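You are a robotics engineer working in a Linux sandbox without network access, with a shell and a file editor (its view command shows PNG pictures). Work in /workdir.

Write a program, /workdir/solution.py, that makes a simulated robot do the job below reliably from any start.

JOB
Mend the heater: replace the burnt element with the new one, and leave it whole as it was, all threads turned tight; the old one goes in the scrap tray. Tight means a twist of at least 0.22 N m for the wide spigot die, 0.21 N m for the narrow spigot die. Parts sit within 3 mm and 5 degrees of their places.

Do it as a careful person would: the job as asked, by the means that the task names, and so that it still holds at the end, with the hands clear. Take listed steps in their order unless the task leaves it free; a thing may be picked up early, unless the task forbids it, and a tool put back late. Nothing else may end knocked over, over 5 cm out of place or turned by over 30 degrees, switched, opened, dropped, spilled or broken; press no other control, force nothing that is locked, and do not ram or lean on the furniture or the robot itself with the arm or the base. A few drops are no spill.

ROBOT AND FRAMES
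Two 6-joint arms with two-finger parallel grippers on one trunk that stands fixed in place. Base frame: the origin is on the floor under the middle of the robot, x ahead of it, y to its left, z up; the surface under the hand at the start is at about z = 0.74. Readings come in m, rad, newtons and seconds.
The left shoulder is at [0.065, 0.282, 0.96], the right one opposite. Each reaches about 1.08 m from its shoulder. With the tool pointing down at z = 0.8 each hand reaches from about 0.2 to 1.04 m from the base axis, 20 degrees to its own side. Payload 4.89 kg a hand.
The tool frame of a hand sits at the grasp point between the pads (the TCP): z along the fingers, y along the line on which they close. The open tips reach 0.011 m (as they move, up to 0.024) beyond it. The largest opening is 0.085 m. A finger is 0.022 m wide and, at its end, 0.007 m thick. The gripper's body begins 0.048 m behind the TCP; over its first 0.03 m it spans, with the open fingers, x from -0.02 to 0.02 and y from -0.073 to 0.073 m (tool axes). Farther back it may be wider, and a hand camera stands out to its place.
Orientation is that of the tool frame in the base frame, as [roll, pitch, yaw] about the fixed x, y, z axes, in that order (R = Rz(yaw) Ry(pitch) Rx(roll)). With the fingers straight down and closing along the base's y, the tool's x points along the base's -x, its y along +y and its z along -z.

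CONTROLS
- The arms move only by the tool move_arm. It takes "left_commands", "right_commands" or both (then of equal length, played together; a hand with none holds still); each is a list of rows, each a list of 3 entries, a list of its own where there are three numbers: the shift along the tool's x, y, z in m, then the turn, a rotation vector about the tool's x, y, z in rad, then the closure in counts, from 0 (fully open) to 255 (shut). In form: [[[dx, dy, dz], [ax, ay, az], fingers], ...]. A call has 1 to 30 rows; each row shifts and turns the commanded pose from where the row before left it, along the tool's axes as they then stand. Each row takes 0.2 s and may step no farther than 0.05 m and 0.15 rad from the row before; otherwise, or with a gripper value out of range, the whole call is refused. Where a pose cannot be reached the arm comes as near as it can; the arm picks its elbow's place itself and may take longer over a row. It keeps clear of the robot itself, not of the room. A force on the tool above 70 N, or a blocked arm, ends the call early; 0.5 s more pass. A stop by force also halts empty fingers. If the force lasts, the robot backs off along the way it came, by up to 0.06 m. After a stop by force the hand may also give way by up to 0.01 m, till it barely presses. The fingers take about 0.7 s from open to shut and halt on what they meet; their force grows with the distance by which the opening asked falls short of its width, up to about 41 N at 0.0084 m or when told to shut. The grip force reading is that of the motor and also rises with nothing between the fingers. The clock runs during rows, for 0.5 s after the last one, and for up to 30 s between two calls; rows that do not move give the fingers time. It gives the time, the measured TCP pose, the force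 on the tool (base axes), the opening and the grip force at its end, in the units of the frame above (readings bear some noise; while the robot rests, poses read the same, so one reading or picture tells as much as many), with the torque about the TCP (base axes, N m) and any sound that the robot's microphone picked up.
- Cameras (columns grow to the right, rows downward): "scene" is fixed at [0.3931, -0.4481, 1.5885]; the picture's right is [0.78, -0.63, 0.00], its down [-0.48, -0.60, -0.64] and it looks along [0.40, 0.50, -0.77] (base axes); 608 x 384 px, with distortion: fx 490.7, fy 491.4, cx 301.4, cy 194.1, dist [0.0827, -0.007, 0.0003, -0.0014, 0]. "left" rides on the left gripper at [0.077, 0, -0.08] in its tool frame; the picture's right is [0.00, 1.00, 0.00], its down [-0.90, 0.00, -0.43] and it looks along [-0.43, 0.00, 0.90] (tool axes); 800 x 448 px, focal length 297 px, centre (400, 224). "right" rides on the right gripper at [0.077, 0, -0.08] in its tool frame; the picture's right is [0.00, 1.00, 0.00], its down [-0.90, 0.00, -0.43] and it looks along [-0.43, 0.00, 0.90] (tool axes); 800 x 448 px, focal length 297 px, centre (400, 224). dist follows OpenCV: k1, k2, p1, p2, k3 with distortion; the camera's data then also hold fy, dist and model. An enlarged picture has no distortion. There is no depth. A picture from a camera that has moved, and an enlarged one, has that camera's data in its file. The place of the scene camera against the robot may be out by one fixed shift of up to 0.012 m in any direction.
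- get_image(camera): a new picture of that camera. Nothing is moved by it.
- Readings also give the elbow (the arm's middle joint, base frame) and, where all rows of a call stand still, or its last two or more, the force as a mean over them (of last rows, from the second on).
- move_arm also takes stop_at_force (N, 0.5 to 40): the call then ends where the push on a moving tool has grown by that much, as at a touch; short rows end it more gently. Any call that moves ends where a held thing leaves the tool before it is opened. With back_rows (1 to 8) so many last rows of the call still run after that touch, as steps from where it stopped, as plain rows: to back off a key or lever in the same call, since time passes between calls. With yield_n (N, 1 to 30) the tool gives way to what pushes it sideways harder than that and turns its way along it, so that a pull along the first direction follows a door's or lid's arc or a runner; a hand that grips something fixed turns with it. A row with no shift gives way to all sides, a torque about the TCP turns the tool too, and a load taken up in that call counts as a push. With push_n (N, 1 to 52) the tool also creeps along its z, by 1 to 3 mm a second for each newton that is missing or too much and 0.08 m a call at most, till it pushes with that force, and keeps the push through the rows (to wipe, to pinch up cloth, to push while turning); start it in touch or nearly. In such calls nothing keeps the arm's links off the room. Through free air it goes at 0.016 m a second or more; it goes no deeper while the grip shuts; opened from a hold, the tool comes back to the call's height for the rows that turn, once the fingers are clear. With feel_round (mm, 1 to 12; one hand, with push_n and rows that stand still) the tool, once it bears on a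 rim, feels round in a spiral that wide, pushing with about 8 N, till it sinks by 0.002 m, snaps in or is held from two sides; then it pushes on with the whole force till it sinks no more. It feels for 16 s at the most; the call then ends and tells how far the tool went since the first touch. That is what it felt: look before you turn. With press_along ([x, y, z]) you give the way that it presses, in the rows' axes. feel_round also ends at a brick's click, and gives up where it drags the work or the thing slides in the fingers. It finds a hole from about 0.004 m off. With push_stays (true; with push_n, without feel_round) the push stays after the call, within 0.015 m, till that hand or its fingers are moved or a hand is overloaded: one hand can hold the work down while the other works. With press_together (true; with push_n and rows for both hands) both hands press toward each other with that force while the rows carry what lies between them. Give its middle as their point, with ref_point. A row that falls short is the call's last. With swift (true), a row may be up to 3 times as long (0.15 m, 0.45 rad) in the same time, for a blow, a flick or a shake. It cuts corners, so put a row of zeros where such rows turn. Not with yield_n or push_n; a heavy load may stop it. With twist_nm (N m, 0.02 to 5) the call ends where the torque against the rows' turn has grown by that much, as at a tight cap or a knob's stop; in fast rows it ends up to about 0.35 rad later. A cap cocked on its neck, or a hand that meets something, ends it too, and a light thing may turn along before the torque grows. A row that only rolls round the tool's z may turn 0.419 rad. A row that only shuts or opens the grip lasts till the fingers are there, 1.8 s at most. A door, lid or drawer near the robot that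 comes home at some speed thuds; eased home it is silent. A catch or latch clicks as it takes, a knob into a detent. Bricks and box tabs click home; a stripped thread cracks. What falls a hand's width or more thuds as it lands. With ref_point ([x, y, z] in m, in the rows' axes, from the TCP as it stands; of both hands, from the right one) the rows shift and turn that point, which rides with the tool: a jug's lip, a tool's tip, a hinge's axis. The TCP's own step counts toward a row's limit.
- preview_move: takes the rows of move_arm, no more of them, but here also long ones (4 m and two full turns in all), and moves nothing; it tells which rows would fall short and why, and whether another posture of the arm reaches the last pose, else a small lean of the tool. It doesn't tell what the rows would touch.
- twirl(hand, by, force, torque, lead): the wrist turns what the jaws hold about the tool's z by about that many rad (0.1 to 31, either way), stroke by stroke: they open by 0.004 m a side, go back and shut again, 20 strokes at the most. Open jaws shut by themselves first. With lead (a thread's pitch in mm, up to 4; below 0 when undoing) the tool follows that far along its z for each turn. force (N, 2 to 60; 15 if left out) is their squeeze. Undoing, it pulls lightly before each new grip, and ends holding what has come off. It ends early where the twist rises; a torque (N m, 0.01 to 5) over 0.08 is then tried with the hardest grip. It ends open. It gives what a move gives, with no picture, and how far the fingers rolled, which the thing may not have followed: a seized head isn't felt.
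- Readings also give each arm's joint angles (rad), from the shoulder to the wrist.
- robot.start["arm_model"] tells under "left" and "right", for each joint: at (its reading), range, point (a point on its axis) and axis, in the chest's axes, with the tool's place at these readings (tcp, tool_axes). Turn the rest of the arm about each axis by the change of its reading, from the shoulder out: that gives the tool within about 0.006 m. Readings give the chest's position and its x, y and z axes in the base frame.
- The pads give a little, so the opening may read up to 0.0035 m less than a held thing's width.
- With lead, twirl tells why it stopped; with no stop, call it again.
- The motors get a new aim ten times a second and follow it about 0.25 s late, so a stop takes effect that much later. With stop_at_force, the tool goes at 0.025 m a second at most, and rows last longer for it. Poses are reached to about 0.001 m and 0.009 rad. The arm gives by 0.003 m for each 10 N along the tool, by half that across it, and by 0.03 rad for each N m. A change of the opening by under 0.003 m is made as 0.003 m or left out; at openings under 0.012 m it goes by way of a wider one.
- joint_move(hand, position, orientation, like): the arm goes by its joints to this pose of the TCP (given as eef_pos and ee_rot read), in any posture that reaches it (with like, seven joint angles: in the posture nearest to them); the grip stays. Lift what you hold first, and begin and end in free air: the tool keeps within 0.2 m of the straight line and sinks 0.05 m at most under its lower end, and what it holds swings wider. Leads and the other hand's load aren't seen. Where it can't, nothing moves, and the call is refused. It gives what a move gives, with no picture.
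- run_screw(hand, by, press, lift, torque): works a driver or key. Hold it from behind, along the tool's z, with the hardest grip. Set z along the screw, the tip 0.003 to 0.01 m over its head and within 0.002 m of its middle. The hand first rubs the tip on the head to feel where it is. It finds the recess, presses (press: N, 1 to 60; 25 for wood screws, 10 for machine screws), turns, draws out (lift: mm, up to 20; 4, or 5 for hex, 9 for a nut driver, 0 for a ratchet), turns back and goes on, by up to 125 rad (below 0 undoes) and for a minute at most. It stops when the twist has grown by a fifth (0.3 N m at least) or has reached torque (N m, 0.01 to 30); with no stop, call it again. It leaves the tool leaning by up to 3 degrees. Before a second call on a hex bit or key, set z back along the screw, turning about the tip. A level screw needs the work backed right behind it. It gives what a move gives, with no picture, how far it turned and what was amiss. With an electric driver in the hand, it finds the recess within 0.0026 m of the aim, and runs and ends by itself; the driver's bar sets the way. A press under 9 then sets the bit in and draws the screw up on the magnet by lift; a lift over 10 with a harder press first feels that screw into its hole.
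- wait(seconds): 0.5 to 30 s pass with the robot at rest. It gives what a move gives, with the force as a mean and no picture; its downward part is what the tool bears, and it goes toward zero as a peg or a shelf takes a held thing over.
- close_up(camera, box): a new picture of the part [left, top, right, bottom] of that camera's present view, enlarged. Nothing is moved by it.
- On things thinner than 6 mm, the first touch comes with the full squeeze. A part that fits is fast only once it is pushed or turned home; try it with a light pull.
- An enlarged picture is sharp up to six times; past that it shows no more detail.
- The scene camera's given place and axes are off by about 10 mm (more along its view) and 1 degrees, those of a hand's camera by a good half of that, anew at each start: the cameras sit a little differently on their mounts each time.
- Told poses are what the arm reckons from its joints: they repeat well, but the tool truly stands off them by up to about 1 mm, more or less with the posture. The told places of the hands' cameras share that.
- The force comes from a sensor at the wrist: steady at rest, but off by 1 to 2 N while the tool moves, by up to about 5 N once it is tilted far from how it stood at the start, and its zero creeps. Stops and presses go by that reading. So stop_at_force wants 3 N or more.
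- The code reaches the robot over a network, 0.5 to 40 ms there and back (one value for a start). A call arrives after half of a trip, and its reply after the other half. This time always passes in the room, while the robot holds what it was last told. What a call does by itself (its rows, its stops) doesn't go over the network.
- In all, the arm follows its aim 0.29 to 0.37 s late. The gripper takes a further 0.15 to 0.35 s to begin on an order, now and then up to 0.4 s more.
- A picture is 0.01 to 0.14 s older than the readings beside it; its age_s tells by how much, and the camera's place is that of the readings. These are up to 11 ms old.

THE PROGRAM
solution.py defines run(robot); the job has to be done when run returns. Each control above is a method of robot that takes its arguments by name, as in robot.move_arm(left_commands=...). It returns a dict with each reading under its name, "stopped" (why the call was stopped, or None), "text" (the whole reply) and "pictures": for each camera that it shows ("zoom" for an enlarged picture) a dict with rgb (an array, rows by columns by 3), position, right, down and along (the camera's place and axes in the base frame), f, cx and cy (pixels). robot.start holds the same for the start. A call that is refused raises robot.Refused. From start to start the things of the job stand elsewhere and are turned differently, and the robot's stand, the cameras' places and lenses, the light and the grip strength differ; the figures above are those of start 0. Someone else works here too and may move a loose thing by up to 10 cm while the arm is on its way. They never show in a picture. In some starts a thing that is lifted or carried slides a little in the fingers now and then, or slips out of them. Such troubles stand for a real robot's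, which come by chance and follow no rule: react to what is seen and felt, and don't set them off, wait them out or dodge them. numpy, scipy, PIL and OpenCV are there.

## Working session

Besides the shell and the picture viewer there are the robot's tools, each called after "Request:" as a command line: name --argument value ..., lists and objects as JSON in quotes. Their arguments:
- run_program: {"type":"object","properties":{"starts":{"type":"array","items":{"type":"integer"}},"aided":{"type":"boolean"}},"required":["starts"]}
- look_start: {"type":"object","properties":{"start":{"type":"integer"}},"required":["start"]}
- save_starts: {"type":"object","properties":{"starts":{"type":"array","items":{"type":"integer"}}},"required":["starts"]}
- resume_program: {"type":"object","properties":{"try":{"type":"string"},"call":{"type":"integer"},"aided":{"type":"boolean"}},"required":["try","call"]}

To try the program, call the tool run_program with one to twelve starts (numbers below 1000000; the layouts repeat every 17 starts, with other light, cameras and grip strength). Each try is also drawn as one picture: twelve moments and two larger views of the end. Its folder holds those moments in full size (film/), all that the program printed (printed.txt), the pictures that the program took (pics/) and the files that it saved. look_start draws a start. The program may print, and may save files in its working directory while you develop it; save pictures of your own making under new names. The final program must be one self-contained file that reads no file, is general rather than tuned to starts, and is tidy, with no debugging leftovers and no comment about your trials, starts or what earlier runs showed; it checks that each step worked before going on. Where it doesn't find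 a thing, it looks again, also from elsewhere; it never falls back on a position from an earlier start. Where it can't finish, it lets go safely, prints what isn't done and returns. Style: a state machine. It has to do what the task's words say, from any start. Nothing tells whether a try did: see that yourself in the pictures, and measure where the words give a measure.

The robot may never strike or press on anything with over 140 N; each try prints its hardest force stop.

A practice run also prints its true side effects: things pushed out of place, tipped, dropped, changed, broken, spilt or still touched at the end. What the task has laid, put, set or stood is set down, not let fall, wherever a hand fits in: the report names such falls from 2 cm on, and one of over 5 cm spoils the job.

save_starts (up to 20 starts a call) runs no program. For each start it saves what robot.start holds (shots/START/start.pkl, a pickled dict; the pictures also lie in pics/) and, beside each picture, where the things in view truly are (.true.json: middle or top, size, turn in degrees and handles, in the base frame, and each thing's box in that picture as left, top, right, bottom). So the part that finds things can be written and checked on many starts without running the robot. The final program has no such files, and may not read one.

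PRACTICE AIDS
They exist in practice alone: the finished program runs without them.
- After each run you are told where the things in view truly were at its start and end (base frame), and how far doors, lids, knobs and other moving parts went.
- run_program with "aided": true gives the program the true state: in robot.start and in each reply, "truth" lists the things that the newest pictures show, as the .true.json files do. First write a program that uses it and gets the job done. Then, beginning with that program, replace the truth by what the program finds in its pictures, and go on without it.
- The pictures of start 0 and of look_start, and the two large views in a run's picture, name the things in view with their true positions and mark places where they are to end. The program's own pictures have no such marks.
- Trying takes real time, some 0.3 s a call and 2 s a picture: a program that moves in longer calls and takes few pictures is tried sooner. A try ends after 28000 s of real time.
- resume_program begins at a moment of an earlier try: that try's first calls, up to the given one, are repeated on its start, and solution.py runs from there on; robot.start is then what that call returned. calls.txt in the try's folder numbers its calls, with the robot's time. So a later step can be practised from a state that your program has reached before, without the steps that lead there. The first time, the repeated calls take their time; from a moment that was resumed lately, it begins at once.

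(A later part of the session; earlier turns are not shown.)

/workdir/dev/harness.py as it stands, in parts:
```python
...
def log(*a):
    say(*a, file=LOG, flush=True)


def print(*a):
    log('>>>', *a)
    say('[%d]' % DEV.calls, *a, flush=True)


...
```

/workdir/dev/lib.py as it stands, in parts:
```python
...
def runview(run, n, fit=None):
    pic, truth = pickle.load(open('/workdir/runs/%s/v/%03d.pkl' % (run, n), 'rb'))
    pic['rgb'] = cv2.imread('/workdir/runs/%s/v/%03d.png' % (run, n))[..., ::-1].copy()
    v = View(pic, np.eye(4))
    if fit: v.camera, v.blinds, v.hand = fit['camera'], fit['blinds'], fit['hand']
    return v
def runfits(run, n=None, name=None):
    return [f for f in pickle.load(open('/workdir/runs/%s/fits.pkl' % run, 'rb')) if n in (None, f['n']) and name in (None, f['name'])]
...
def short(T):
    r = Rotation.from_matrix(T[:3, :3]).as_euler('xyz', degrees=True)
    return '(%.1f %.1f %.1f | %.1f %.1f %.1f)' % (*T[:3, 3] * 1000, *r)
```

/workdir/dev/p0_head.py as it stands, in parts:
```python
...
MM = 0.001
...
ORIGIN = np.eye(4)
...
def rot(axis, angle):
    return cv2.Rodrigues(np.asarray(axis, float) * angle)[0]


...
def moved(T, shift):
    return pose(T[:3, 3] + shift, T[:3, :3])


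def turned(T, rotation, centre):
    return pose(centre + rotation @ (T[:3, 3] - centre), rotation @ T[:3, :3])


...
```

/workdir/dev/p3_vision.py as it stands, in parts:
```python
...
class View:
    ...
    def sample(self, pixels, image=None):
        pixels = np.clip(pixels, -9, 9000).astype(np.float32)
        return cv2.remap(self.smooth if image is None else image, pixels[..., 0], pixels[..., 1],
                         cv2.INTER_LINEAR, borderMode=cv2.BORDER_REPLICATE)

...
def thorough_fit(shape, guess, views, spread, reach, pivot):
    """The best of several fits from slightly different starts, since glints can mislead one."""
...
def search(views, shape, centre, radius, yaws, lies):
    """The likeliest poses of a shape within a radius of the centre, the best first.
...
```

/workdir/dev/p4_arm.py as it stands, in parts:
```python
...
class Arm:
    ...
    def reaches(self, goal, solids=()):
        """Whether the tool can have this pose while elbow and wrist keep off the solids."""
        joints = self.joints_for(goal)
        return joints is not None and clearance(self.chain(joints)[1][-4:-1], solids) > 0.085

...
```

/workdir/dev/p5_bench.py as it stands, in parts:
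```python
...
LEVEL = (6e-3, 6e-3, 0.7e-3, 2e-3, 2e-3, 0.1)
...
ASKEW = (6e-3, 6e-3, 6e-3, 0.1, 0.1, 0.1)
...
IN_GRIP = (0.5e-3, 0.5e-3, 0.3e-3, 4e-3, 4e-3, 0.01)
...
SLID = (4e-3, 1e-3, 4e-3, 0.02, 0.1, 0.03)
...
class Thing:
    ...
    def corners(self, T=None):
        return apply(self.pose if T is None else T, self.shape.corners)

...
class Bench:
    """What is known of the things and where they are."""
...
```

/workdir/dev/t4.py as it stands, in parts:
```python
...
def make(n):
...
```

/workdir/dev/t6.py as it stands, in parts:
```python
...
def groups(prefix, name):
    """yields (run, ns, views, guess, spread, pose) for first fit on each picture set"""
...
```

```bash
cd /workdir; sed -n 456,530p runs/035_start305/log.txt | sed 's/  */ /g' | cut -c1-170
```

```text
[605 t853 r1265] PLAN new element HEATER right
[605 t853 r1265] SIGHT new element HEATER right
 fit p120 heater IN_FIXTURE q0.93 s0.64 (683.3 -60.0 780.2 | -0.0 -0.0 89.0) d=[-0.1 -0.2 -0. -0. -0. 0.7] col=[144 147 149]
[608 t857 r1268] PLAN new element HEATER right
[608 t857 r1268] AIM new element HEATER right
 fit p121,122 new element LEVEL q0.65 s0.86 (770.8 -226.2 750.2 | 0.0 -0.0 89.1) d=[ 0.4 -0. -0. 0.1 -0. -2.5] col=[194 185 168]
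 fit p121,122 new element ASKEW q0.63 s0.86 (770.7 -226.3 750.1 | 0.2 -0.1 89.1) d=[ 0.4 0. 0.4 8.2 -7.6 -2.9] col=[194 185 168]
[613 t862 r1272] TAKE new element HEATER right
 truth element [0.749, -0.231, 0.76] -94.0 0 [0.748, 0.772]
 fit p123 new element BETWEEN_PADS q0.04 s0.79 (770.9 -225.7 750.1 | 0.0 -0.0 89.2) d=[ 0.6 -0.1 -0.1 -0. 0. 0.4] col=[59 58 58]
 fit p123 new element ASKEW q0.03 s0.79 (770.4 -227.0 751.8 | -2.4 0.5 85.7) d=[ -0.7 0.4 1.6 -41.7 10.1 -59.4] col=[60 59 59]
>>> TAKE: the new element is not before the fingers
[618 t867 r1277] RECOVER new element HEATER right
[621 t871 r1279] TAKE_STOCK new element HEATER right
 fit p124 new element LEVEL q0.58 s1.00 (743.9 -305.3 750.1 | 0.0 0.0 83.6) d=[ 0.2 -1.4 -0.1 0. -0. -18. ] col=[243 233 215]
 fit p124 new element ASKEW q0.60 s1.00 (744.1 -306.5 748.4 | 0.1 0.5 85.6) d=[-1. -1.7 -1.8 1. 9.4 16.7] col=[242 233 215]
 fit p124 new element LEVEL q0.61 s1.00 (743.9 -305.2 772.1 | -180.0 0.0 85.7) d=[ 0.4 1.8 0.1 0. -0.1 22.3] col=[135 129 114]
 fit p124 new element ASKEW q0.62 s1.00 (744.3 -306.5 770.0 | -179.5 1.3 85.6) d=[ -0.9 2.3 2.2 9.2 -22.1 24.3] col=[132 127 112]
 fit p124 new element LEVEL q0.13 s1.00 (708.1 -148.8 770.0 | -90.0 0.0 86.8) d=[-1.1 0. 2.9 -0. 34.1 0. ] col=[202 205 204]
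 fit p124 new element ASKEW q0.40 s1.00 (709.3 -149.3 770.3 | -93.3 3.5 89.5) d=[ -1.6 -0.3 1.7 -57.9 -14.7 61.3] col=[205 209 210]
 fit p124 new element LEVEL q0.11 s1.00 (678.6 -146.1 770.0 | -90.0 -0.0 97.2) d=[ -2.2 0. -2.5 -0. -15.5 -0. ] col=[129 131 119]
 fit p124 new element ASKEW q0.35 s1.00 (678.7 -145.3 769.9 | -90.4 5.7 98.3) d=[ -1.4 0.1 -2.7 -8.2 -35. 100.1] col=[127 127 117]
 fit p124 new element LEVEL q0.03 s0.79 (849.4 -26.2 770.0 | 90.0 0.0 87.5) d=[ -0.7 -0. -0.6 -0. -43.8 -0. ] col=[119 115 106]
 fit p124 new element ASKEW q0.03 s0.78 (851.6 -25.5 771.1 | 82.4 -0.7 90.1) d=[ 0.1 1.1 1.5 -132.2 0.6 13.1] col=[143 140 130]
 fit p124 new element LEVEL q0.16 s0.54 (866.4 -149.6 770.0 | -90.0 0.0 -1.1) d=[ -0.2 -0. 1.2 -0. -24.2 0.1] col=[174 167 157]
 fit p124 new element ASKEW q0.19 s0.56 (866.6 -149.9 769.9 | -91.1 1.0 -1.1) d=[ 0. 0.1 0.8 -18.7 -25.9 16.8] col=[173 166 156]
 fit p124 new element LEVEL q0.16 s0.56 (866.8 -147.0 770.0 | 90.0 0.0 -1.4) d=[ -2.1 0. 0.4 -0. -24.1 -0.1] col=[168 164 152]
 fit p124 new element ASKEW q0.16 s0.56 (867.2 -147.1 769.1 | 89.5 1.0 -1.0) d=[ -1.7 -0.9 0.5 -9. -17.9 -17.6] col=[177 171 159]
 fit p125,126 new element LEVEL q0.51 s1.00 (743.6 -305.4 772.2 | 180.0 0.0 86.5) d=[ -0.2 -0.2 -0. -0.3 -0.2 -12.7] col=[117 111 99]
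 fit p125,126 new element ASKEW q0.51 s1.00 (744.6 -305.6 771.4 | -177.3 1.9 85.4) d=[ -0.4 0.8 0.7 47.1 -33.4 7.5] col=[162 152 137]
[628 t882 r1291] CHOOSE new element HEATER right
[628 t882 r1291] PLAN new element MAT right
[628 t882 r1312] AIM new element MAT right
 fit p127,128 new element LEVEL q0.53 s0.96 (743.7 -305.8 772.1 | 180.0 0.0 85.6) d=[-0.3 0.1 0.1 -0. -0.7 15.6] col=[183 174 162]
 fit p127,128 new element ASKEW q0.50 s0.97 (743.7 -305.6 772.0 | -179.8 1.0 86.4) d=[ -0.1 0. 0.2 3.4 -16.6 0.5] col=[182 174 162]
[633 t908 r1328] TAKE new element MAT right
 fit p129 new element BETWEEN_PADS q0.54 s1.00 (743.9 -305.6 771.5 | -179.9 0.0 85.6) d=[ 0.2 0.2 0.6 1.1 -0.1 -1.1] col=[109 104 94]
 fit p129 new element ASKEW q0.57 s1.00 (743.9 -306.2 770.8 | -179.3 0.4 85.6) d=[-0.4 0.3 1.3 11.5 -6.8 -0.4] col=[108 103 93]
 fit p130 new element BETWEEN_PADS q0.38 s0.42 (744.1 -305.7 771.5 | -179.9 0.1 85.7) d=[ 0.1 0.4 0.6 2.1 -0.6 -1.6] col=[156 149 137]
 fit p130 new element ASKEW q0.48 s0.43 (743.1 -305.6 771.5 | 177.5 0.4 87.0) d=[ 0.1 -0.6 0.6 -43. -6.1 -24.6] col=[149 146 136]
>>> TAKE: the new element does not sit right in the fingers
[645 t928 r1342] RECOVER new element MAT right
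[648 t934 r1348] TAKE_STOCK new element MAT right
[648 t934 r1348] CHOOSE new element MAT right
[648 t934 r1348] PLAN new element MAT right
[648 t934 r1371] AIM new element MAT right
 fit p131,132 new element LEVEL q0.50 s0.96 (744.0 -305.7 772.2 | 180.0 0.0 85.7) d=[ 0.1 0.3 -0. -0. -0.7 -2.3] col=[211 203 188]
 fit p131,132 new element ASKEW q0.51 s0.98 (743.9 -305.6 772.4 | -179.7 1.1 86.4) d=[ 0.2 0.2 -0.3 4.6 -18.7 -13.6] col=[208 200 184]
[653 t959 r1383] TAKE new element MAT right
 fit p133 new element BETWEEN_PADS q0.51 s1.00 (744.2 -305.6 771.8 | -179.9 0.0 85.7) d=[ 0.1 0.2 0.4 1.2 0.1 -0.8] col=[111 105 94]
 fit p133 new element ASKEW q0.56 s1.00 (744.1 -307.1 770.2 | -177.5 1.1 84.2) d=[ -1.3 0.2 2. 44.2 -18.8 27.3] col=[110 104 95]
 fit p134 new element BETWEEN_PADS q0.36 s0.42 (744.4 -305.9 771.9 | -179.9 0.1 85.7) d=[-0.1 0.4 0.3 1. -0.7 -0.7] col=[155 148 137]
 fit p134 new element ASKEW q0.40 s0.45 (749.4 -306.1 772.1 | 179.1 0.5 86.2) d=[ 0. 5.5 0.1 -15.5 -8.6 -8.7] col=[173 168 157]
>>> TAKE: the new element does not sit right in the fingers
[665 t979 r1398] RECOVER new element MAT right
[668 t984 r1403] TAKE_STOCK new element MAT right
[668 t984 r1403] CHOOSE new element MAT right
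[668 t984 r1403] PLAN new element MAT right
[668 t984 r1427] AIM new element MAT right
 fit p135,136 new element LEVEL q0.53 s0.88 (743.7 -305.7 772.3 | -180.0 0.0 85.2) d=[ 0.1 -0.3 -0.1 0. -0. 8.9] col=[112 106 95]
 fit p135,136 new element ASKEW q0.56 s0.88 (743.6 -306.7 771.1 | 179.9 1.6 84.9) d=[ -1. -0.3 1.1 -1.4 -26.8 13.9] col=[110 104 91]
[674 t1015 r1442] TAKE new element MAT right
 fit p137 new element BETWEEN_PADS q0.52 s1.00 (743.6 -305.6 771.8 | 179.9 -0.0 85.3) d=[ 0. -0.1 0.5 -1.6 0.6 -1. ] col=[86 82 70]
 fit p137 new element ASKEW q0.57 s1.00 (743.8 -304.6 770.1 | 179.9 1.5 84.4) d=[ 1. 0.1 2.2 -2.1 -27. 13.8] col=[83 79 68]
 fit p138 new element BETWEEN_PADS q0.41 s0.85 (744.5 -305.7 771.8 | 179.9 -0.0 85.2) d=[ 0. 0.9 0.5 -1.4 0.3 -0.3] col=[185 177 168]
 fit p138 new element ASKEW q0.54 s0.84 (744.5 -304.4 769.2 | 178.3 1.4 85.0) d=[ 1.3 0.7 3.1 -29.2 -23.9 2.2] col=[175 166 156]
>>> TAKE: the new element does not sit right in the fingers
[685 t1029 r1455] RECOVER new element MAT right
[688 t1034 r1462] TAKE_STOCK new element MAT right
[688 t1034 r1462] CHOOSE new element MAT right
[688 t1034 r1462] PLAN new element MAT right
[688 t1034 r1483] AIM new element MAT right
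 fit p139,140 new element LEVEL q0.53 s0.87 (743.4 -305.9 772.3 | 180.0 -0.0 86.0) d=[ -0.2 -0.2 -0.1 -0. 0.1 -13.9] col=[99 94 83]
 fit p139,140 new element ASKEW q0.55 s0.88 (743.5 -306.2 772.0 | -179.6 1.0 84.9) d=[ -0.6 -0.1 0.3 6.8 -17.7 5.5] col=[102 97 87]
>>> AIM: the new element is not where it was
```

```bash
cd /workdir/dev; grep -n "def element_shape" -A32 p2_parts.py; cat > /tmp/b.py <<'E'
import sys; sys.path.insert(0,'/workdir/dev')
from t4 import *
for n in range(17):
    job=make(n); b=job.bench
    out=[]
    for part,arm,yaw in ((b.narrow,job.left,90),(b.wide,job.left,90),(b.plate,job.left,180),(b.shield,job.right,0),(b.burnt,job.right,180)):
        g=min((g for g in part.grasps if g.yaw==yaw),key=lambda g:g.cost)
        best=None
        for m in range(0,60,2):
            T=moved(part.pose,Z*(0.814+m*MM-part.corners()[:,2].min()))@g.tool
            if arm.reaches(T): best=m
        out.append(best)
    print(n,short(b.heater.pose),out)
E
python3 /tmp/b.py
```

```text
53:def element_shape():
54-    s = Shape()
55-    block, bend = box(-7.9, 7.9, -19.8, 19.8), 140
56-    s.rim(block, 21.8, step=1.3)
57-    s.rim(block, 0.2)
58-    for x, y in block:
59-        s.line((x, y, 1), (x, y, 21))
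60-    for y in (-13, 13):
61-        s.line((8, y, 4), (bend, y, 4), radius=4, step=7)
62-        s.prism(box(8, bend + 10, y - 2.8, y + 2.8), 1.2, 6.8)
63-    s.arc(bend, 0, 4, 13, -math.pi / 2, math.pi, radius=4, step=3)
64-    s.prism(block, 0, 22)
65-    s.prism(box(bend + 10.2, bend + 15.8, -8, 8), 1.2, 6.8)
66-    return s
67-
68-
69-def stud_shape():
70-    s = Shape()
71-    s.arc(0, 0, 34, 3, step=0.8)
72-    s.line((0, 0, 15), (0, 0, 32), radius=4, step=1.5)
73-    s.post(0, 0, 3.7, 14, 33)
74-    return s
75-
76-
77-def grooved_shape():
78-    s = Shape()
79-    outline = mirrored([(-56.3, 26)] + PLATE_SIDE[1:])
80-    s.rim(outline, 13.8, closed=False)
81-    s.rim(outline, 0.2, closed=False)
82-    tail = [(-56.3, 26), (-96, 26), (-96, -26), (-56.3, -26)]
83-    s.rim(tail, 5.8, closed=False)
84-    s.rim(tail, 0.2, closed=False)
85-    for r, x in ((8.1, -51.8), (17.4, -56.3)):
0 (784.0 40.0 780.0 | 0.0 0.0 90.0) [58, 58, 58, 58, 58]
1 (684.0 40.0 780.0 | 0.0 0.0 90.0) [58, 58, 58, 58, 58]
2 (634.0 40.0 780.0 | 0.0 0.0 90.0) [58, 58, 58, 58, 58]
3 (684.0 40.0 780.0 | 0.0 0.0 90.0) [58, 58, 58, 58, 58]
4 (734.0 40.0 780.0 | 0.0 0.0 90.0) [58, 58, 58, 58, 58]
5 (734.0 40.0 780.0 | 0.0 0.0 90.0) [58, 58, 58, 58, 58]
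6 (684.0 40.0 780.0 | 0.0 0.0 90.0) [58, 58, 58, 58, 58]
7 (684.0 40.0 780.0 | 0.0 0.0 90.0) [58, 58, 58, 58, 58]
8 (784.0 40.0 780.0 | 0.0 0.0 90.0) [58, 58, 58, 58, 58]
9 (784.0 40.0 780.0 | 0.0 0.0 90.0) [58, 58, 58, 58, 58]
10 (784.0 40.0 780.0 | 0.0 0.0 90.0) [58, 58, 58, 58, 58]
11 (734.0 -10.0 780.0 | 0.0 0.0 90.0) [58, 58, 58, 58, 58]
12 (884.0 40.0 780.0 | 0.0 0.0 90.0) [58, 38, 58, 16, 12]
13 (684.0 -60.0 780.0 | 0.0 0.0 90.0) [58, 58, 58, 58, 58]
14 (734.0 40.0 780.0 | 0.0 0.0 90.0) [58, 58, 58, 58, 58]
15 (634.0 -10.0 780.0 | 0.0 0.0 90.0) [58, 58, 58, 58, 58]
16 (684.0 -60.0 780.0 | 0.0 0.0 90.0) [58, 58, 58, 58, 58]
```

```bash
cd /workdir; cat > /tmp/c.py <<'E'
import sys; sys.path.insert(0,'/workdir/dev')
from lib import *
import re
tot=collections.Counter()
for d in sorted(glob.glob('/workdir/runs/*/log.txt')):
    run=d.split('/')[-2]
    if run[:3] not in ('014','016','018','033','034','035','017','025'): continue
    state=None; groups=[]
    for l in open(d):
        m=re.match(r'\[(\d+) t\d+ r\d+\] (\w+)',l)
        if m: state=m[2]; call=m[1]
        m=re.search(r'fit p(\d+) ([a-z ]+) (IN_GRIP|SLID) q(\S+) s\S+ \((.*?)\|(.*?)\)',l)
        if m:
            if not groups or groups[-1][0]!=m[1]: groups.append([m[1],state,m[2],[],call])
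            groups[-1][3].append((m[3],float(m[4]),np.array(m[5].split(),float),np.array(m[6].split(),float)))
        if '>>>' in l and 'slipped' in l and run[:3] not in ('017','025'): print(run,call,l.strip())
    for p,state,name,fs,call in groups:
        tot[state]+=1
        b=max(fs,key=lambda f:f[1])
        if b[1]>fs[0][1]+0.15 and b[1]>0.42:
            print(run,call,state,name,'q',fs[0][1],b[1],(b[2]-fs[0][2]).round(1),(b[3]-fs[0][3]).round(1))
        elif b[1]<0.42: print(run,call,state,name,'unseen',b[1])
print(tot)
E
python3 /tmp/c.py
```

```text
016_start10 101 >>> SET_DOWN: the narrow die has slipped out of the fingers
016_start4 529 >>> SEAT: the heat shield has slipped out of the fingers
018_start105 305 >>> SEAT: the new element has slipped out of the fingers
033_start112 211 >>> SET_DOWN: the heat shield has slipped out of the fingers
033_start113 467 >>> LIFT: the wide die has slipped out of the fingers
033_start123 503 >>> LIFT: the narrow die has slipped out of the fingers
034_start127 429 >>> LIFT: the wide die has slipped out of the fingers
034_start131 281 >>> SET_DOWN: the burnt element has slipped out of the fingers
034_start182 176 >>> SET_DOWN: the wide die has slipped out of the fingers
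035_start302 276 >>> SET_DOWN: the burnt element has slipped out of the fingers
035_start302 317 >>> SET_DOWN: the burnt element has slipped out of the fingers
035_start304 681 >>> SET_DOWN: the new element has slipped out of the fingers
035_start306 245 >>> LIFT: the flat plate has slipped out of the fingers
Counter()
```

```bash
cd /workdir; sed -i 's/    for l in open(d):/    for l in open(d):\n        l=re.sub(" +"," ",l)/' /tmp/c.py; python3 /tmp/c.py | grep -v ">>>"
```

```text
016_start0 307 SEAT new element q 0.49 0.66 [0.  1.6 1.3] [-0.2  1.8  0. ]
016_start2 156 LIFT wide die q 0.46 0.74 [-0.4  0.4 -1.6] [-0.3  0.1  0. ]
016_start2 160 SET_DOWN wide die q 0.1 0.75 [ 0.3  0.  -6.3] [ 0.2 -0.1  0. ]
016_start2 337 SEAT flat plate q 0.35 0.81 [ 0.  -2.4 -1.8] [-0.3  1.9  0.5]
016_start3 265 LIFT burnt element q 0.42 0.88 [-0.3 -0.6 -1.5] [ 0.2  0.5 -0.3]
016_start3 462 LIFT heat shield q 0.45 0.83 [ 0.3  1.4 -1.4] [-0.   0.2 -0.1]
016_start4 157 LIFT wide die q 0.51 0.73 [-0.1  0.2 -1. ] [0.1 0.7 0. ]
016_start5 101 LIFT narrow die q 0.15 0.67 [ 0.2 -0.5 -2.3] [0.2 0.  0. ]
016_start5 105 SET_DOWN narrow die q 0.23 0.73 [ 0.8 -0.1 -3. ] [0. 0. 0.]
017_start1 148 LIFT wide die q 0.57 0.74 [-0.7  0.3 -1.5] [ 0.3 -0.2  0. ]
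017_start4 477 SEAT flat plate q 0.21 0.77 [ 0.3 -7.1 -5.5] [-0.3  0.6  0.5]
017_start9 386 LIFT new element q 0.39 0.59 [ 3.4  0.1 -4.1] [ 0.   0.  -1.1]
017_start9 567 SEAT heat shield q 0.15 0.74 [-0.1  0.  -3.9] [0.  0.2 0. ]
018_start101 101 LIFT narrow die q 0.25 0.73 [-0.9  0.6 -2. ] [-0.3 -0.6  0. ]
018_start102 159 LIFT wide die q 0.45 0.71 [-0.5  0.5 -2. ] [-0.1  0.5  0. ]
018_start103 159 LIFT wide die q 0.56 0.77 [-0.8  0.3 -1.6] [0.3 0.  0. ]
018_start105 336 SEAT new element q 0.52 0.7 [0.1 0.8 1.6] [-0.2  2.9  0.1]
018_start106 103 LIFT narrow die q 0.23 0.72 [-0.4  0.3 -2.2] [ 0.1 -0.5  0. ]
018_start109 101 LIFT narrow die q 0.22 0.56 [-0.4  0.2 -2.8] [0.1 0.4 0. ]
018_start109 159 LIFT wide die q 0.4 0.7 [-0.8  0.4 -2.7] [0.  0.6 0. ]
018_start110 303 LIFT new element q 0.38 0.59 [-1.1 -2.7 -5.1] [ 0.  -0.3  0.4]
018_start110 342 SEAT flat plate q 0.23 0.77 [ 0.4 -3.7 -1.9] [-0.3  2.1 -0.2]
018_start111 101 LIFT narrow die q 0.22 0.59 [-1.2  0.4 -2.5] [ 0.1 -0.2  0. ]
018_start111 158 LIFT wide die q 0.41 0.72 [-0.7  0.3 -2. ] [0.2 0.5 0. ]
025_start300 156 LIFT wide die q 0.55 0.8 [-0.6  0.5 -1.6] [-0.1 -0.2  0. ]
025_start301 407 LIFT flat plate q 0.28 0.52 [ 6.  -2.9 -5.9] [ 0.  -5.5  6.4]
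025_start302 103 LIFT narrow die q 0.22 0.68 [-1.   0.7 -2.2] [-0.2 -0.5  0. ]
025_start303 114 LIFT narrow die q 0.31 0.57 [-1.   0.5 -2.2] [-0.1  0.1  0. ]
025_start304 356 SET_DOWN flat plate q 0.1 0.89 [ 0.  -1.  -1.7] [0.  1.5 0.4]
025_start306 162 LIFT wide die q 0.35 0.68 [-0.6  0.5 -1.8] [ 0.1 -0.3  0. ]
025_start308 201 LIFT wide die q 0.41 0.69 [-0.5  0.1 -1.5] [0.2 0.4 0. ]
025_start308 276 SET_DOWN flat plate q 0.49 0.75 [ 0.1 -1.9 -1.4] [-0.3  1.6  0. ]
033_start112 163 LIFT wide die q 0.49 0.75 [-0.7  0.3 -1.8] [-0.2  0.2  0. ]
033_start112 444 LIFT heat shield q 0.16 0.74 [-0.1 -0.6 -3.4] [-0.1  0.4  0.6]
033_start113 105 LIFT narrow die q 0.2 0.61 [-0.1  0.2 -2.5] [-0.4 -0.3  0.1]
033_start114 108 LIFT narrow die q 0.2 0.64 [ 0.  -0.2 -1.8] [-0.2  0.1  0. ]
033_start115 105 LIFT narrow die q 0.51 0.78 [-0.6  0.5 -1.4] [-0.2 -0.1  0. ]
033_start115 169 LIFT wide die q 0.52 0.73 [-0.6  0.6 -1.6] [-0.1 -0.2  0. ]
033_start116 121 SET_DOWN narrow die q 0.55 0.82 [-0.2  0.8 -1.5] [-0.1  0.2  0. ]
033_start117 108 LIFT narrow die q 0.32 0.69 [-0.7  0.5 -1.9] [0.  0.3 0. ]
033_start118 102 LIFT narrow die q 0.46 0.7 [-0.5  0.5 -1.3] [0.4 0.  0. ]
033_start119 105 LIFT narrow die q 0.19 0.69 [-0.4  0.4 -2.6] [0.3 0.2 0. ]
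033_start120 110 LIFT narrow die q 0.42 0.61 [-0.7  0.5 -1.8] [ 0.  -0.2  0. ]
033_start122 105 LIFT narrow die q 0.18 0.71 [ 0.1  0.2 -1.7] [0.1 0.  0. ]
033_start122 169 LIFT wide die q 0.31 0.7 [-0.7  0.3 -2.6] [-0.4  0.2  0. ]
033_start122 366 SET_DOWN flat plate q 0.43 0.71 [ 0.3  0.4 -0.5] [-0.5 -3.4 -0.2]
033_start123 242 SET_DOWN flat plate q 0.09 0.75 [ 0.4 -3.5 -1.5] [-0.5  1.9 -0.3]
034_start124 173 LIFT wide die q 0.41 0.71 [-0.6  0.4 -1.6] [ 0.1 -0.4  0. ]
034_start125 107 LIFT narrow die q 0.34 0.64 [-1.   0.5 -1.8] [ 0.3 -0.1  0. ]
034_start126 108 LIFT narrow die q 0.33 0.59 [-0.4  0.3 -1.7] [-0.4 -0.2  0. ]
034_start126 217 LIFT heat shield q 0.11 0.83 [-0.7  1.2 -5.3] [ 0.2  0.  -0.3]
034_start126 249 SET_DOWN flat plate q 0.43 0.84 [ 0.1 -2.5 -1.5] [-0.4  2.5 -0.1]
034_start126 320 SEAT new element q 0.62 0.79 [ 0.3 -1.6 -0.4] [-0.2  4.8 -0.2]
034_start127 105 LIFT narrow die q 0.2 0.54 [ 0.   0.2 -2.2] [-0.3  0.2  0. ]
034_start127 217 SET_DOWN heat shield q 0.12 0.82 [ 0.   0.  -6.7] [0.1 0.2 0.1]
034_start128 167 LIFT wide die q 0.53 0.72 [-0.6  0.2 -1.3] [0.3 0.1 0. ]
034_start129 343 LIFT new element q 0.4 0.57 [ 1.4  0.4 -2. ] [0.3 3.  0.2]
034_start129 349 SET_DOWN new element q 0.44 0.61 [0.  0.2 0.1] [ 0.1 -1.1 -0.6]
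034_start131 172 LIFT wide die q 0.07 0.71 [ 0.8 -0.5 -3.4] [-0.4 -0.1  0.1]
034_start131 483 SEAT wide die q 0.2 0.77 [ 0.5  0.  -3. ] [-0.1  0.2  0. ]
034_start182 111 LIFT narrow die q 0.2 0.7 [ 0.2 -0.1 -1.4] [0. 0. 0.]
034_start182 114 SET_DOWN narrow die q 0.54 0.82 [ 0.   1.  -1.7] [0. 0. 0.]
034_start182 173 LIFT wide die q 0.15 0.77 [  0.5  -0.3 -10.7] [-0.4 -0.   0. ]
034_start199 176 LIFT wide die q 0.45 0.74 [-0.9  0.6 -2.9] [-0.5  0.1  0. ]
034_start216 364 LIFT new element q 0.57 0.76 [0.  1.1 0.4] [-0.5 -2.7  0.5]
035_start300 278 SET_DOWN burnt element q 0.53 0.82 [ 0.1 -2.2 -1.3] [ 0.   3.9 -0.1]
035_start301 112 LIFT narrow die q 0.5 0.74 [-0.6  0.5 -1.6] [-0.3 -0.3  0. ]
035_start301 353 SET_DOWN new element q 0.6 0.81 [-0.2  2.  -2.4] [-0.3 -1.3  0.1]
035_start301 413 SET_DOWN new element q 0.58 0.8 [-0.4  1.9 -2.4] [-0.3 -1.6  0.3]
035_start301 636 SET_DOWN new element q 0.58 0.76 [ 0.   1.8 -2. ] [-0.1 -1.5  0. ]
035_start302 243 SET_DOWN flat plate q 0.35 0.81 [ 0.  -2.6 -2. ] [-0.5  1.8  0. ]
035_start302 368 SET_DOWN burnt element q 0.14 0.76 [-0.1  1.2 -0.8] [0.2 4.5 2.8]
035_start304 170 LIFT wide die q 0.41 0.67 [-0.8  0.7 -2.3] [-0.1 -0.1  0. ]
035_start304 339 SEAT new element q 0.53 0.77 [ 0.2 -1.8 -0.8] [-0.2  4.5 -0.3]
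035_start305 108 LIFT narrow die q 0.34 0.6 [-0.9  0.9 -2.3] [ 0.1 -0.3  0. ]
035_start306 245 LIFT flat plate q 0.15 0.51 [  0.3  -1.2 -12.8] [-0.3  9.7 -0.7]
035_start306 349 LIFT new element q 0.48 0.68 [-0.7  1.  -2. ] [-0.1 -1.5  1.3]
035_start306 587 SET_DOWN new element q 0.42 0.63 [-0.1 -1.5 -0.6] [0.  3.3 0.2]
035_start307 340 SEAT new element q 0.3 0.63 [0.1 0.7 1.1] [0.  2.1 0. ]
035_start308 112 SET_DOWN narrow die q 0.11 0.76 [  0.2 -12.1  -9.7] [-25.7  -0.3   0.3]
035_start309 108 LIFT narrow die q 0.45 0.76 [-1.1  0.3 -2. ] [0.  0.3 0. ]
035_start309 317 SEAT new element q 0.38 0.61 [0.2 1.4 1.7] [-0.1  1.8  0.2]
035_start310 105 LIFT narrow die q 0.37 0.7 [-0.5  0.2 -1.2] [0.3 0.  0. ]
035_start311 104 LIFT narrow die q 0.49 0.7 [-0.9  0.5 -1.7] [-0.1 -0.1  0. ]
035_start311 168 LIFT wide die q 0.51 0.78 [-0.9  0.4 -1.9] [0.  0.2 0. ]
Counter({'LIFT': 870, 'SET_DOWN': 438, 'SEAT': 362})
```

```bash
cd /workdir; cat dev/exp_seat.py; for r in 300 301 307 309; do echo == $r; grep -h "settled\|lowered\|borne" runs/035_start$r/log.txt | sed 's/  */ /g' | cut -c1-200 | head -12; done
```

```text
# dev only: put the new element in again and again; log where the tool really is
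EXP = types.SimpleNamespace(n=0, goal=None, job=None)
_settle, _lower = Arm.settle, Arm.lower
def err(arm):
    j = EXP.job
    T, G = arm.tool @ arm.grip, EXP.goal @ arm.grip
    return (offset(G, T) * 1000).round(1)
def settle(self, goal):
    if not (self.held and EXP.job.goal is Goal.HEATER): return _settle(self, goal)
    EXP.goal = goal
    for _ in range(3):
        note('settle', err(self))
        miss = offset(self.tool, goal)
        if np.linalg.norm(miss[:3]) < 0.25 * MM and np.linalg.norm(miss[3:]) < 0.003: break
        self.send(self.line_to(goal, 0.012))
    note('settled', err(self), self.force, self.torque)
def lower(self, height, slowly):
    r = _lower(self, height, slowly)
    if self.held and EXP.job.goal is Goal.HEATER: note('lowered', err(self), self.force, self.torque)
    return r
_bear = Arm.bear_down
def bear_down(self, force, zero):
    _bear(self, force, zero)
    if self.held: note('borne', err(self), self.force, self.torque)
Arm.settle, Arm.lower, Arm.bear_down = settle, lower, bear_down
MOST_MOVES = 200
def on_state(job, state):
    EXP.job = job
    if state is State.CHOOSE and job.bench.new.finished:
        EXP.n += 1
        job.troubles.clear(); job.failures.clear()
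        if EXP.n >= 6: raise SystemExit('experiment over')
        job.bench.new.finished = False
== 300
 settled [-0.6 0.4 0. -4.6 -3.6 1.4] [ 0.4 0.1 -0.1] [-0.05 0.08 -0.01]
 lowered [ -0.3 0.1 -34.3 -4.6 -1.6 0.4] [0.2 0.2 0.4] [-0.05 0.04 -0.01]
 settled [ 0.5 -0.3 -0.2 -0. -0.6 -1.2] [ 0.3 0.5 -0.5] [-0.12 0.05 0.01]
 lowered [ 0.5 -0.3 -34.5 -0. 0.4 -1.2] [ 0.4 -0.4 0.7] [0.01 0.05 0. ]
 settled [ 0.7 -0.4 0.3 -4.9 -3.6 3.5] [ 0.3 -0.4 -0.1] [0. 0.04 0. ]
 lowered [ 0.4 -0.4 -35. -4.9 -3.6 3.5] [0.3 0.3 1.2] [-0.1 0.06 0.01]
 settled [-0.2 0.1 -0. 0.1 0.3 2.7] [0.5 0.3 0.6] [-0.09 0.08 0.01]
 lowered [ -0. -0.2 -34.9 0.1 0.3 2.7] [0.3 0.4 1.1] [-0.16 0.02 0. ]
 settled [ 0.1 -0.1 -0.3 -8.7 2.6 -0.5] [0.6 0.6 0. ] [-0.12 0.11 0.01]
 lowered [ 0.3 -0.9 -28.6 -7.7 0.6 1.5] [0.2 0.6 2.2] [-0.12 0.13 -0.01]
 borne [ 0.3 -0.8 -29.1 -12.7 -0.4 0.4] [-1.1 -0.3 6.8] [-0.06 0. 0. ]
 settled [-0.5 0.1 -0.2 1.8 -0.5 -2.1] [0.7 0.4 0.5] [-0.08 0.13 0. ]
== 301
 settled [-0.5 0.2 0.4 4.7 -0.5 -4.3] [ 0.3 -0.6 -0.8] [ 0.05 0.06 -0.01]
 lowered [ 0.3 -1.2 -28.8 1.6 -6.5 -3.3] [-1. -0.9 2.2] [ 0.09 -0.09 0.02]
 borne [ 0.4 -1.3 -29.8 -3.6 -8.4 -3.3] [-0.6 -1.4 6.2] [ 0.15 -0.13 0.01]
 settled [-0.2 0.4 -0. -3.1 0.7 3. ] [ 0.3 -0.9 -0.5] [ 0.09 0.04 -0.01]
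 lowered [ 0.1 0.1 -34.7 -1.1 -1.3 2. ] [ 0.5 -0.8 1.1] [0.07 0.1 0.02]
 settled [ 0.2 0.3 -0.7 5.5 0.3 -0. ] [-0.2 -1. -0.7] [ 0.1 -0.01 0.02]
 lowered [ -0.4 0.9 -29.2 5.4 -1.7 -0. ] [ 0.2 -0.8 1.5] [ 0.13 0.02 -0.03]
 borne [ -0.4 0.9 -29.3 5.4 -4.7 -0. ] [ 0.5 -1.3 7.7] [0.22 0.14 0.02]
 settled [ 0.2 0.4 -1.1 7.7 -4.1 4.7] [ 0.1 -1. -0.1] [0.13 0.02 0.02]
 lowered [ 0.5 0.2 -34.9 6.7 -2.1 4.7] [ 0. -1.4 2.6] [0.1 0.01 0.01]
 settled [ 0.3 -0.3 -0.1 -3. -0.2 0.2] [ 0.2 -0.9 -0.5] [0.1 0.05 0.01]
 lowered [ -0.4 0. -35. -1. -0.2 0.2] [ 0.3 -0.6 2.6] [0.08 0.02 0.01]
== 307
 settled [ 0.2 -0.2 -0. -1. -3.3 1. ] [-0.6 0.8 -0.2] [-0.12 -0.13 0. ]
 lowered [ -0.1 0.3 -34.8 -1. -5.3 -10. ] [-0.3 0.4 0.8] [-0.08 -0.14 0. ]
 settled [ 0.5 0.3 -0.3 -0.2 4.6 3.5] [-0.8 0.5 -0.2] [-0.08 -0.15 0. ]
 lowered [ -0.2 -0.1 -34.5 -0.2 0.6 3.5] [-1. 0.7 0.7] [-0.05 -0.18 0.02]
 settled [-0.1 -0.5 0.1 3.8 -3.8 -1.3] [-0.9 0.4 -0.1] [-0.08 -0.19 0. ]
 lowered [ 0.6 -0.5 -29.1 3.8 -3.8 -1.3] [-1. 0.6 -0.3] [-0.1 -0.18 0.01]
 borne [ 0.9 -0.6 -29.1 0.8 -6.8 -0.3] [-2.8 -0.4 7.3] [-0.03 -0.23 0.02]
 settled [ 0.4 -0.4 0.5 -4.9 -9.8 2.2] [-1.1 0.9 -0.2] [-0.15 -0.22 0. ]
 lowered [ 0.1 0.1 -34.7 -0.7 -6.8 1.2] [-1. 1. 0.7] [-0.14 -0.22 0. ]
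 settled [-0.5 -0.4 0.3 0.6 0.8 -1.6] [-1.1 0.5 0.1] [-0.1 -0.19 0. ]
 lowered [ -0.4 -0.6 -29.6 -3.4 -8.2 -1.6] [-1.3 0.7 2. ] [-0.07 -0.22 0. ]
 borne [ 0.1 -0.3 -34.4 -6.4 -7.2 -1.6] [-2.7 -0.8 7.4] [ 0.18 -0.18 0.03]
== 309
 settled [-0.3 0.2 0.5 3.1 3.7 3.9] [ 0.5 0.8 -1.3] [-0.17 0.1 -0.02]
 lowered [ 0. 0.6 -35.6 1.9 3.7 3.9] [-0.1 0.2 1.7] [-0.14 0.04 0. ]
 settled [ 0. -0.5 0.3 3.9 0.3 -2. ] [-0.2 0.5 -0.8] [-0.12 0. 0. ]
 lowered [ -0.2 -0.5 -29.5 0.7 -1.8 -2. ] [-0.2 0.2 -0.8] [-0.09 -0.01 0. ]
 borne [ -0. -0.8 -29.4 -5.2 -4.8 -2. ] [-2.8 -1.3 7.6] [ 0.01 -0.12 0.01]
 settled [ 0.2 -0.1 0.1 1.9 -1.1 6.5] [ 0.8 0.4 -0.9] [-0.12 0.16 0.01]
 lowered [ 0.1 -0. -34.3 -0.1 0.9 6.5] [ 0.4 0.8 -0.2] [-0.17 0.03 0.01]
 settled [ 1. -0.1 0.5 -0.6 0.6 5.7] [ 0.5 0.6 -1.3] [-0.15 0.1 -0.01]
 lowered [ 0.5 -0.2 -34.5 -0.6 0.6 3.7] [-0.1 1.2 0.2] [-0.23 0.02 0.01]
 settled [ 0.2 0.4 0.2 -7.5 2.3 5.1] [ 0.3 0.1 -0.5] [-0.08 0.07 0.01]
 lowered [ 0.2 0.3 -34.5 -6.5 1.3 3.1] [0.1 1.4 0.3] [-0.22 0.02 0.01]
 settled [ 0.9 0. 0.6 -2.3 -3.4 8.3] [ 0. 0.1 -0.8] [-0.06 0.03 0. ]
```

```bash
cd /workdir; cat > /tmp/d.py <<'E'
import glob,re,numpy as np
np.set_printoptions(precision=2,suppress=True,linewidth=160)
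L=[];S=[];seqs=[]
for d in sorted(glob.glob('/workdir/runs/035*/log.txt')):
    seq=[]
    for l in open(d):
        m=re.search(r'(settle|settled|lowered) \[(.*?)\]',l)
        if not m: continue
        v=np.array(m[2].split(),float)
        if m[1]=='lowered': L.append(v)
        else: seq.append(v)
        if m[1]=='settled': S.append(v); seqs.append(seq); seq=[]
L=np.array(L);S=np.array(S)
ok=L[:,2]<-33
print(len(L),ok.mean())
for k in range(4):
    A=np.array([s[k] for s in seqs if len(s)>k]); print('iter',k,len(A),'mean',A.mean(0),'sd',A.std(0))
print('ok',L[ok].mean(0),L[ok].std(0)); print('bad',L[~ok].mean(0),L[~ok].std(0))
y0=L[:,1]+L[:,5]*0.012; y1=L[:,1]+L[:,5]*0.15
for i in np.argsort(np.maximum(abs(y0),abs(y1))): print('%5.2f %5.2f x%5.2f z%6.1f %s'%(y0[i],y1[i],L[i,0],L[i,2],'ok' if ok[i] else '-----'))
for s in seqs[:5]: print(np.array(s))
E
python3 /tmp/d.py
```

```text
60 0.7333333333333333
iter 0 60 mean [ 0.17  0.18 -0.07  0.5   2.95  0.27] sd [ 0.58  0.51  0.58  2.87 12.59  4.09]
iter 1 60 mean [-0.12 -0.17  0.1  -0.83 -0.82 -0.33] sd [0.34 0.37 0.38 2.83 3.04 2.78]
iter 2 59 mean [ 0.03 -0.02 -0.03 -0.5   0.49 -0.01] sd [0.42 0.46 0.51 3.01 3.64 3.26]
iter 3 59 mean [ 0.09 -0.   -0.03 -0.02 -0.67  0.38] sd [0.45 0.39 0.39 4.02 3.34 3.51]
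ok [  0.1    0.01 -34.69  -0.12  -0.48   0.42] [0.34 0.31 0.3  3.06 2.88 3.68]
bad [  0.01  -0.31 -29.46  -0.63  -2.86  -0.7 ] [0.38 0.6  0.59 3.82 5.03 2.35]
 0.00  0.03 x-0.40 z -35.0 ok
 0.10  0.04 x-0.00 z -34.8 ok
 0.10  0.16 x-0.30 z -34.3 ok
-0.08  0.17 x-0.30 z -34.9 ok
-0.18  0.07 x 0.20 z -34.3 ok
 0.19  0.04 x 0.10 z -29.5 -----
 0.19  0.07 x-0.10 z -34.6 ok
-0.19 -0.10 x 0.50 z -34.5 ok
-0.11 -0.21 x 0.80 z -35.0 ok
-0.17  0.21 x-0.00 z -34.9 ok
-0.11 -0.22 x 0.00 z -34.8 ok
 0.26 -0.19 x-0.10 z -34.2 ok
 0.11  0.28 x 0.10 z -34.7 ok
-0.29 -0.15 x-0.40 z -34.8 ok
 0.21  0.29 x 0.20 z -34.8 ok
-0.29 -0.22 x-0.20 z -34.5 ok
-0.21 -0.30 x 0.80 z -34.5 ok
-0.16  0.36 x 0.50 z -34.5 ok
-0.36  0.12 x 0.40 z -35.0 ok
 0.31  0.39 x-0.30 z -34.8 ok
 0.31  0.39 x 0.10 z -34.3 ok
-0.39 -0.28 x 0.10 z -34.1 ok
 0.12  0.40 x 0.10 z -34.7 ok
-0.40 -0.40 x 0.10 z -35.4 ok
-0.06  0.43 x-0.20 z -34.5 ok
 0.33 -0.44 x-0.10 z -34.5 ok
-0.24  0.46 x 0.20 z -35.0 ok
-0.31 -0.48 x 0.50 z -34.5 ok
-0.04 -0.48 x 0.50 z -30.0 -----
 0.49  0.38 x-0.00 z -34.7 ok
-0.49 -0.42 x 0.20 z -29.8 -----
-0.14  0.50 x-0.50 z -35.1 ok
 0.52 -0.43 x 0.00 z -34.4 ok
-0.05  0.54 x 0.30 z -34.9 ok
-0.32  0.54 x 0.70 z -34.5 ok
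 0.56  0.07 x-0.10 z -34.5 ok
-0.05 -0.58 x 0.10 z -34.6 ok
 0.42  0.59 x 0.70 z -34.6 ok
-0.14 -0.66 x 0.00 z -34.8 ok
-0.52 -0.70 x 0.60 z -29.1 -----
-0.72  0.19 x-0.10 z -35.0 ok
-0.73  0.05 x-0.00 z -28.6 -----
 0.03 -0.76 x-0.30 z -34.7 ok
 0.03 -0.76 x 0.90 z -34.7 ok
 0.52  0.76 x-0.40 z -29.3 -----
 0.34  0.76 x 0.20 z -34.5 ok
-0.80 -0.77 x 0.70 z -30.1 -----
-0.52 -0.80 x-0.20 z -29.5 -----
 0.80  0.82 x-0.20 z -31.0 -----
-0.62 -0.84 x-0.40 z -29.6 -----
-0.62 -0.87 x-0.10 z -29.2 -----
-0.88 -0.68 x 0.30 z -28.6 -----
 0.90  0.90 x-0.40 z -29.2 -----
 0.26  0.91 x 0.50 z -34.9 ok
-0.35 -0.97 x-0.30 z -29.2 -----
 0.08  0.97 x 0.10 z -34.3 ok
-0.73 -1.01 x-0.60 z -29.8 -----
 0.65  1.19 x 0.00 z -35.6 ok
 0.18 -1.20 x-0.10 z -34.8 ok
-1.24 -1.69 x 0.30 z -28.8 -----
[[-0.1 -0.5  0.7  2.4 -1.5  0.5]
 [ 0.1 -0.5  0.4  2.4 -0.5  0.5]
 [ 0.1  0.6 -0.3 -1.7  8.5  0.5]
 [-0.6  0.4  0.  -4.6 -3.6  1.4]]
[[-0.   0.6 -0.   2.  -2.6 -0.2]
 [-0.1  0.6  0.2  2.  -2.6 -0.2]
 [-0.8 -0.8 -0.1 -4.   7.4 -1.2]
 [ 0.5 -0.3 -0.2 -0.  -0.6 -1.2]]
[[ 0.1  0.6 -0.2  3.3 -2.5 -5.5]
 [-0.6 -0.8  0.7  3.3 -1.5  1.5]
 [-0.3  0.5 -0.8 -0.   7.5  3.5]
 [ 0.7 -0.4  0.3 -4.9 -3.6  3.5]]
[[-0.2  0.   0.3  0.1 -1.7  3.7]
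 [-0.2  0.   0.3  0.1 -1.7 -5.3]
 [-0.2  0.1 -0.   0.1  0.3  2.7]
 [-0.2  0.1 -0.   0.1  0.3  2.7]]
[[ 0.2  1.3  0.3  3.5 -4.4 -0.5]
 [-0.4 -0.1  0.5  3.5 -4.4 -0.5]
 [ 0.2  0.1  0.1  0.5  5.6 -0.5]
 [ 0.1 -0.1 -0.3 -8.7  2.6 -0.5]]
```

```bash
cd /workdir; cat >> /tmp/d.py <<'E'
print('corr',[round(np.corrcoef(S[:,k],L[:,k])[0,1],2) for k in range(6)], (L-S).std(0))
print('ok when settled |y|<.25', ok[abs(S[:,1])<0.25].mean(), (abs(S[:,1])<0.25).sum(), 'else', ok[abs(S[:,1])>=0.25].mean())
E
python3 /tmp/d.py | tail -2; cat dev/seats.py; python3 dev/seats.py 034 | tail -70
```

```text
corr [np.float64(0.48), np.float64(0.48), np.float64(0.1), np.float64(0.88), np.float64(0.69), np.float64(0.88)] [0.42 0.42 2.34 1.9  2.81 1.68]
ok when settled |y|<.25 0.8 30 else 0.6666666666666666
import re, sys, glob, collections
D = collections.defaultdict(list)
for f in sorted(sum((glob.glob('/workdir/runs/%s*/log.txt' % r) for r in sys.argv[1:]), [])):
    part = None
    for l in open(f):
        m = re.match(r'\[\d+ t\d+ r\d+\] (\w+) (\w+ \w+)', l)
        if m: part = m[2]
        m = re.match(r' +(seat|felt) (\S+)', l)
        if m:
            if m[1] == 'seat': D[part].append([f.split('/')[3].replace('start', '')])
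            D[part][-1].append('%.1f' % float(m[2]))
for p, v in D.items(): print(p, len(v), '| direct:', sorted(float(x[1]) for x in v if len(x) == 2)[::3], '| felt:', [' '.join(x) for x in v if len(x) > 2])
new element 14 | direct: [-0.8, -0.6, -0.2] | felt: ['034_124 3.3 -0.9', '034_125 4.5 -0.6', '034_126 5.5 0.6', '034_128 6.4 -0.1', '034_165 5.1 -1.3', '034_216 6.4 0.4']
flat plate 12 | direct: [-0.9, -0.3, -0.1, 0.1] | felt: ['034_216 19.3 -0.8']
heat shield 12 | direct: [-0.6, -0.3] | felt: ['034_125 15.2 2.1 -0.2', '034_131 15.1 2.3 -0.1', '034_148 1.8 -0.2', '034_165 14.9 -0.1', '034_182 1.6 -1.6', '034_199 5.3 -0.4', '034_216 5.0 -0.7']
wide die 12 | direct: [-0.9, -0.4, -0.3, -0.0] | felt: []
narrow die 12 | direct: [-0.5, -0.3, -0.1, -0.1] | felt: []
```

```bash
cd /workdir; grep -n "def note_fit" -A22 dev/harness.py
```

```text
36:def note_fit(views, thing, guess, spread, fit):
37-    d = offset(guess, fit.pose) * 1000
38-    c = views[-1].colour(apply(fit.pose, thing.face))
39-    ns = [v.picture.get('n') for v in views]
40-    log('      fit p%s %-13s %-10s q%.2f s%.2f %s d=%s col=%s' % (','.join(map(str, ns)), thing.name, SPREADS.get(tuple(spread)), fit.quality, fit.share, short(fit.pose), d.round(1), None if c is None else c.astype(int)))
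41-    for view in views:
42-        DEV.fits.append(dict(n=view.picture.get('n'), name=thing.name, guess=guess, spread=spread, pose=fit.pose, q=fit.quality, camera=view.camera, blinds=view.blinds, hand=view.hand, shape=thing.shape.__dict__ if thing.name == 'heater' else None))
43-
44-
45-def note_calibration(arm, views, heater, fit):
46-    log('      calibrated', arm.side, 'q%.2f' % fit.quality, short(fit.pose), (offset(np.eye(4), fit.mount_error) * 1000).round(1))
47-    for v in views:
48-        f = Fit(heater.shape, fit.pose, [v], IN_FIXTURE, 2 * MM)
49-        log('        view', v.picture.get('n'), 'q%.2f' % f.quality, (offset(fit.pose, f.pose) * 1000)[[0, 1, 5]].round(2))
50-
51-
52-class Saver(pickle.Pickler):
53-    def persistent_id(self, o):
54-        if o is DEV.robot: return ('robot', '')
55-        if isinstance(o, enum.Enum): return ('enum', type(o).__name__ + '.' + o.name)
56-        if isinstance(o, (type, types.FunctionType)) and globals().get(o.__name__) is o and o.__module__ == __name__: return ('name', o.__name__)
57-
58-
```

```bash
cd /workdir; cat > dev/twin.py <<'E'
"""quality of the fit as found against its turned-over twin, on recorded close looks"""
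from lib import *
import re, random
random.seed(int(sys.argv[1]))
b = Bench([]); parts = {p.name: p for p in b.parts}
for run in sys.argv[2:]:
  for d in sorted(glob.glob('/workdir/runs/%s*/fits.pkl' % run)):
    r = d.split('/')[-2]; fs = runfits(r); seen = set(); cases = []
    for f, g in zip(fs, fs[1:]):
        if f['name'] in parts and f['n'] is not None and g['n'] == f['n'] + 1 and f['q'] == g['q'] and f['n'] not in seen and f['q'] > 0.42:
            seen.add(f['n']); cases.append((f, g))
    odd = [c for c in cases if c[0]['pose'][2, 2] < -0.9]; up = [c for c in cases if c[0]['pose'][2, 2] > 0.9 and c[0]['name'] != 'flat plate']
    for f, g in odd[:4] + random.sample(up, min(2, len(up))):
        p = parts[f['name']]; vs = [runview(r, x['n'], x) for x in (f, g)]
        out = []
        for T in (f['pose'], f['pose'] @ turned(ORIGIN, rot(X, math.pi), Z * p.size[2] / 2)):
            out.append(max(thorough_fit(p.shape, T, vs, s, 5 * MM, ORIGIN).quality for s in (LEVEL, ASKEW)))
        print(r, f['n'], f['name'], 'up' if f['pose'][2, 2] > 0 else 'DOWN', '%.2f twin %.2f' % tuple(out), flush=True)
E
cd dev; (timeout 560 python3 twin.py 0 035_start305 025 > /tmp/tw1.txt 2>&1 &) ; timeout 560 python3 twin.py 0 034 035_start302 035_start304 033_start11 > /tmp/tw2.txt 2>&1; sleep 5; cat /tmp/tw1.txt /tmp/tw2.txt | sort -k3,5
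```

```text
033_start112 113 burnt element up 0.83 twin 0.40
033_start118 96 burnt element up 0.78 twin 0.37
033_start119 96 burnt element up 0.83 twin 0.41
034_start124 96 burnt element up 0.76 twin 0.40
034_start128 45 burnt element up 0.85 twin 0.57
034_start131 49 burnt element up 0.83 twin 0.61
034_start165 47 burnt element up 0.89 twin 0.66
035_start304 45 burnt element up 0.88 twin 0.61
033_start112 34 heat shield DOWN 0.89 twin 0.16
033_start112 36 heat shield DOWN 0.86 twin 0.18
033_start114 35 heat shield up 0.92 twin 0.14
033_start117 33 heat shield up 0.92 twin 0.16
033_start117 74 heat shield up 0.80 twin 0.51
033_start118 68 heat shield up 0.89 twin 0.09
033_start119 74 heat shield up 0.82 twin 0.48
034_start129 84 heat shield up 0.89 twin 0.18
034_start148 74 heat shield up 0.70 twin 0.43
025_start300 23 narrow die up 0.75 twin 0.41
025_start305 23 narrow die up 0.68 twin 0.36
025_start310 111 narrow die up 0.61 twin 0.31
025_start310 75 narrow die up 0.70 twin 0.35
034_start125 23 narrow die up 0.66 twin 0.36
034_start126 109 narrow die up 0.73 twin 0.38
034_start127 102 narrow die up 0.52 twin 0.29
034_start128 92 narrow die up 0.62 twin 0.36
034_start129 102 narrow die up 0.75 twin 0.37
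034_start131 110 narrow die up 0.62 twin 0.31
034_start182 24 narrow die up 0.74 twin 0.38
034_start182 93 narrow die up 0.68 twin 0.35
034_start199 94 narrow die up 0.63 twin 0.31
034_start126 59 new element DOWN 0.68 twin 0.74
034_start126 60 new element DOWN 0.67 twin 0.72
035_start305 125 new element DOWN 0.53 twin 0.81
035_start305 127 new element DOWN 0.53 twin 0.69
035_start305 131 new element DOWN 0.51 twin 0.70
035_start305 135 new element DOWN 0.54 twin 0.66
025_start300 60 new element up 0.79 twin 0.60
025_start305 18 new element up 0.77 twin 0.47
033_start114 52 new element up 0.62 twin 0.51
033_start115 50 new element up 0.66 twin 0.55
033_start115 56 new element up 0.74 twin 0.69
034_start124 56 new element up 0.79 twin 0.72
034_start126 64 new element up 0.85 twin 0.70
034_start216 61 new element up 0.67 twin 0.55
035_start302 122 new element up 0.73 twin 0.57
035_start304 54 new element up 0.74 twin 0.54
035_start305 85 new element up 0.81 twin 0.69
035_start305 90 new element up 0.72 twin 0.56
033_start112 100 wide die up 0.74 twin 0.39
033_start113 104 wide die up 0.75 twin 0.42
033_start113 85 wide die up 0.77 twin 0.42
033_start116 83 wide die up 0.73 twin 0.34
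033_start116 89 wide die up 0.68 twin 0.42
034_start125 85 wide die up 0.66 twin 0.34
034_start127 87 wide die up 0.62 twin 0.35
034_start148 28 wide die up 0.70 twin 0.34
034_start165 30 wide die up 0.57 twin 0.37
034_start199 79 wide die up 0.76 twin 0.41
034_start216 107 wide die up 0.69 twin 0.44
035_start302 63 wide die up 0.74 twin 0.38
```

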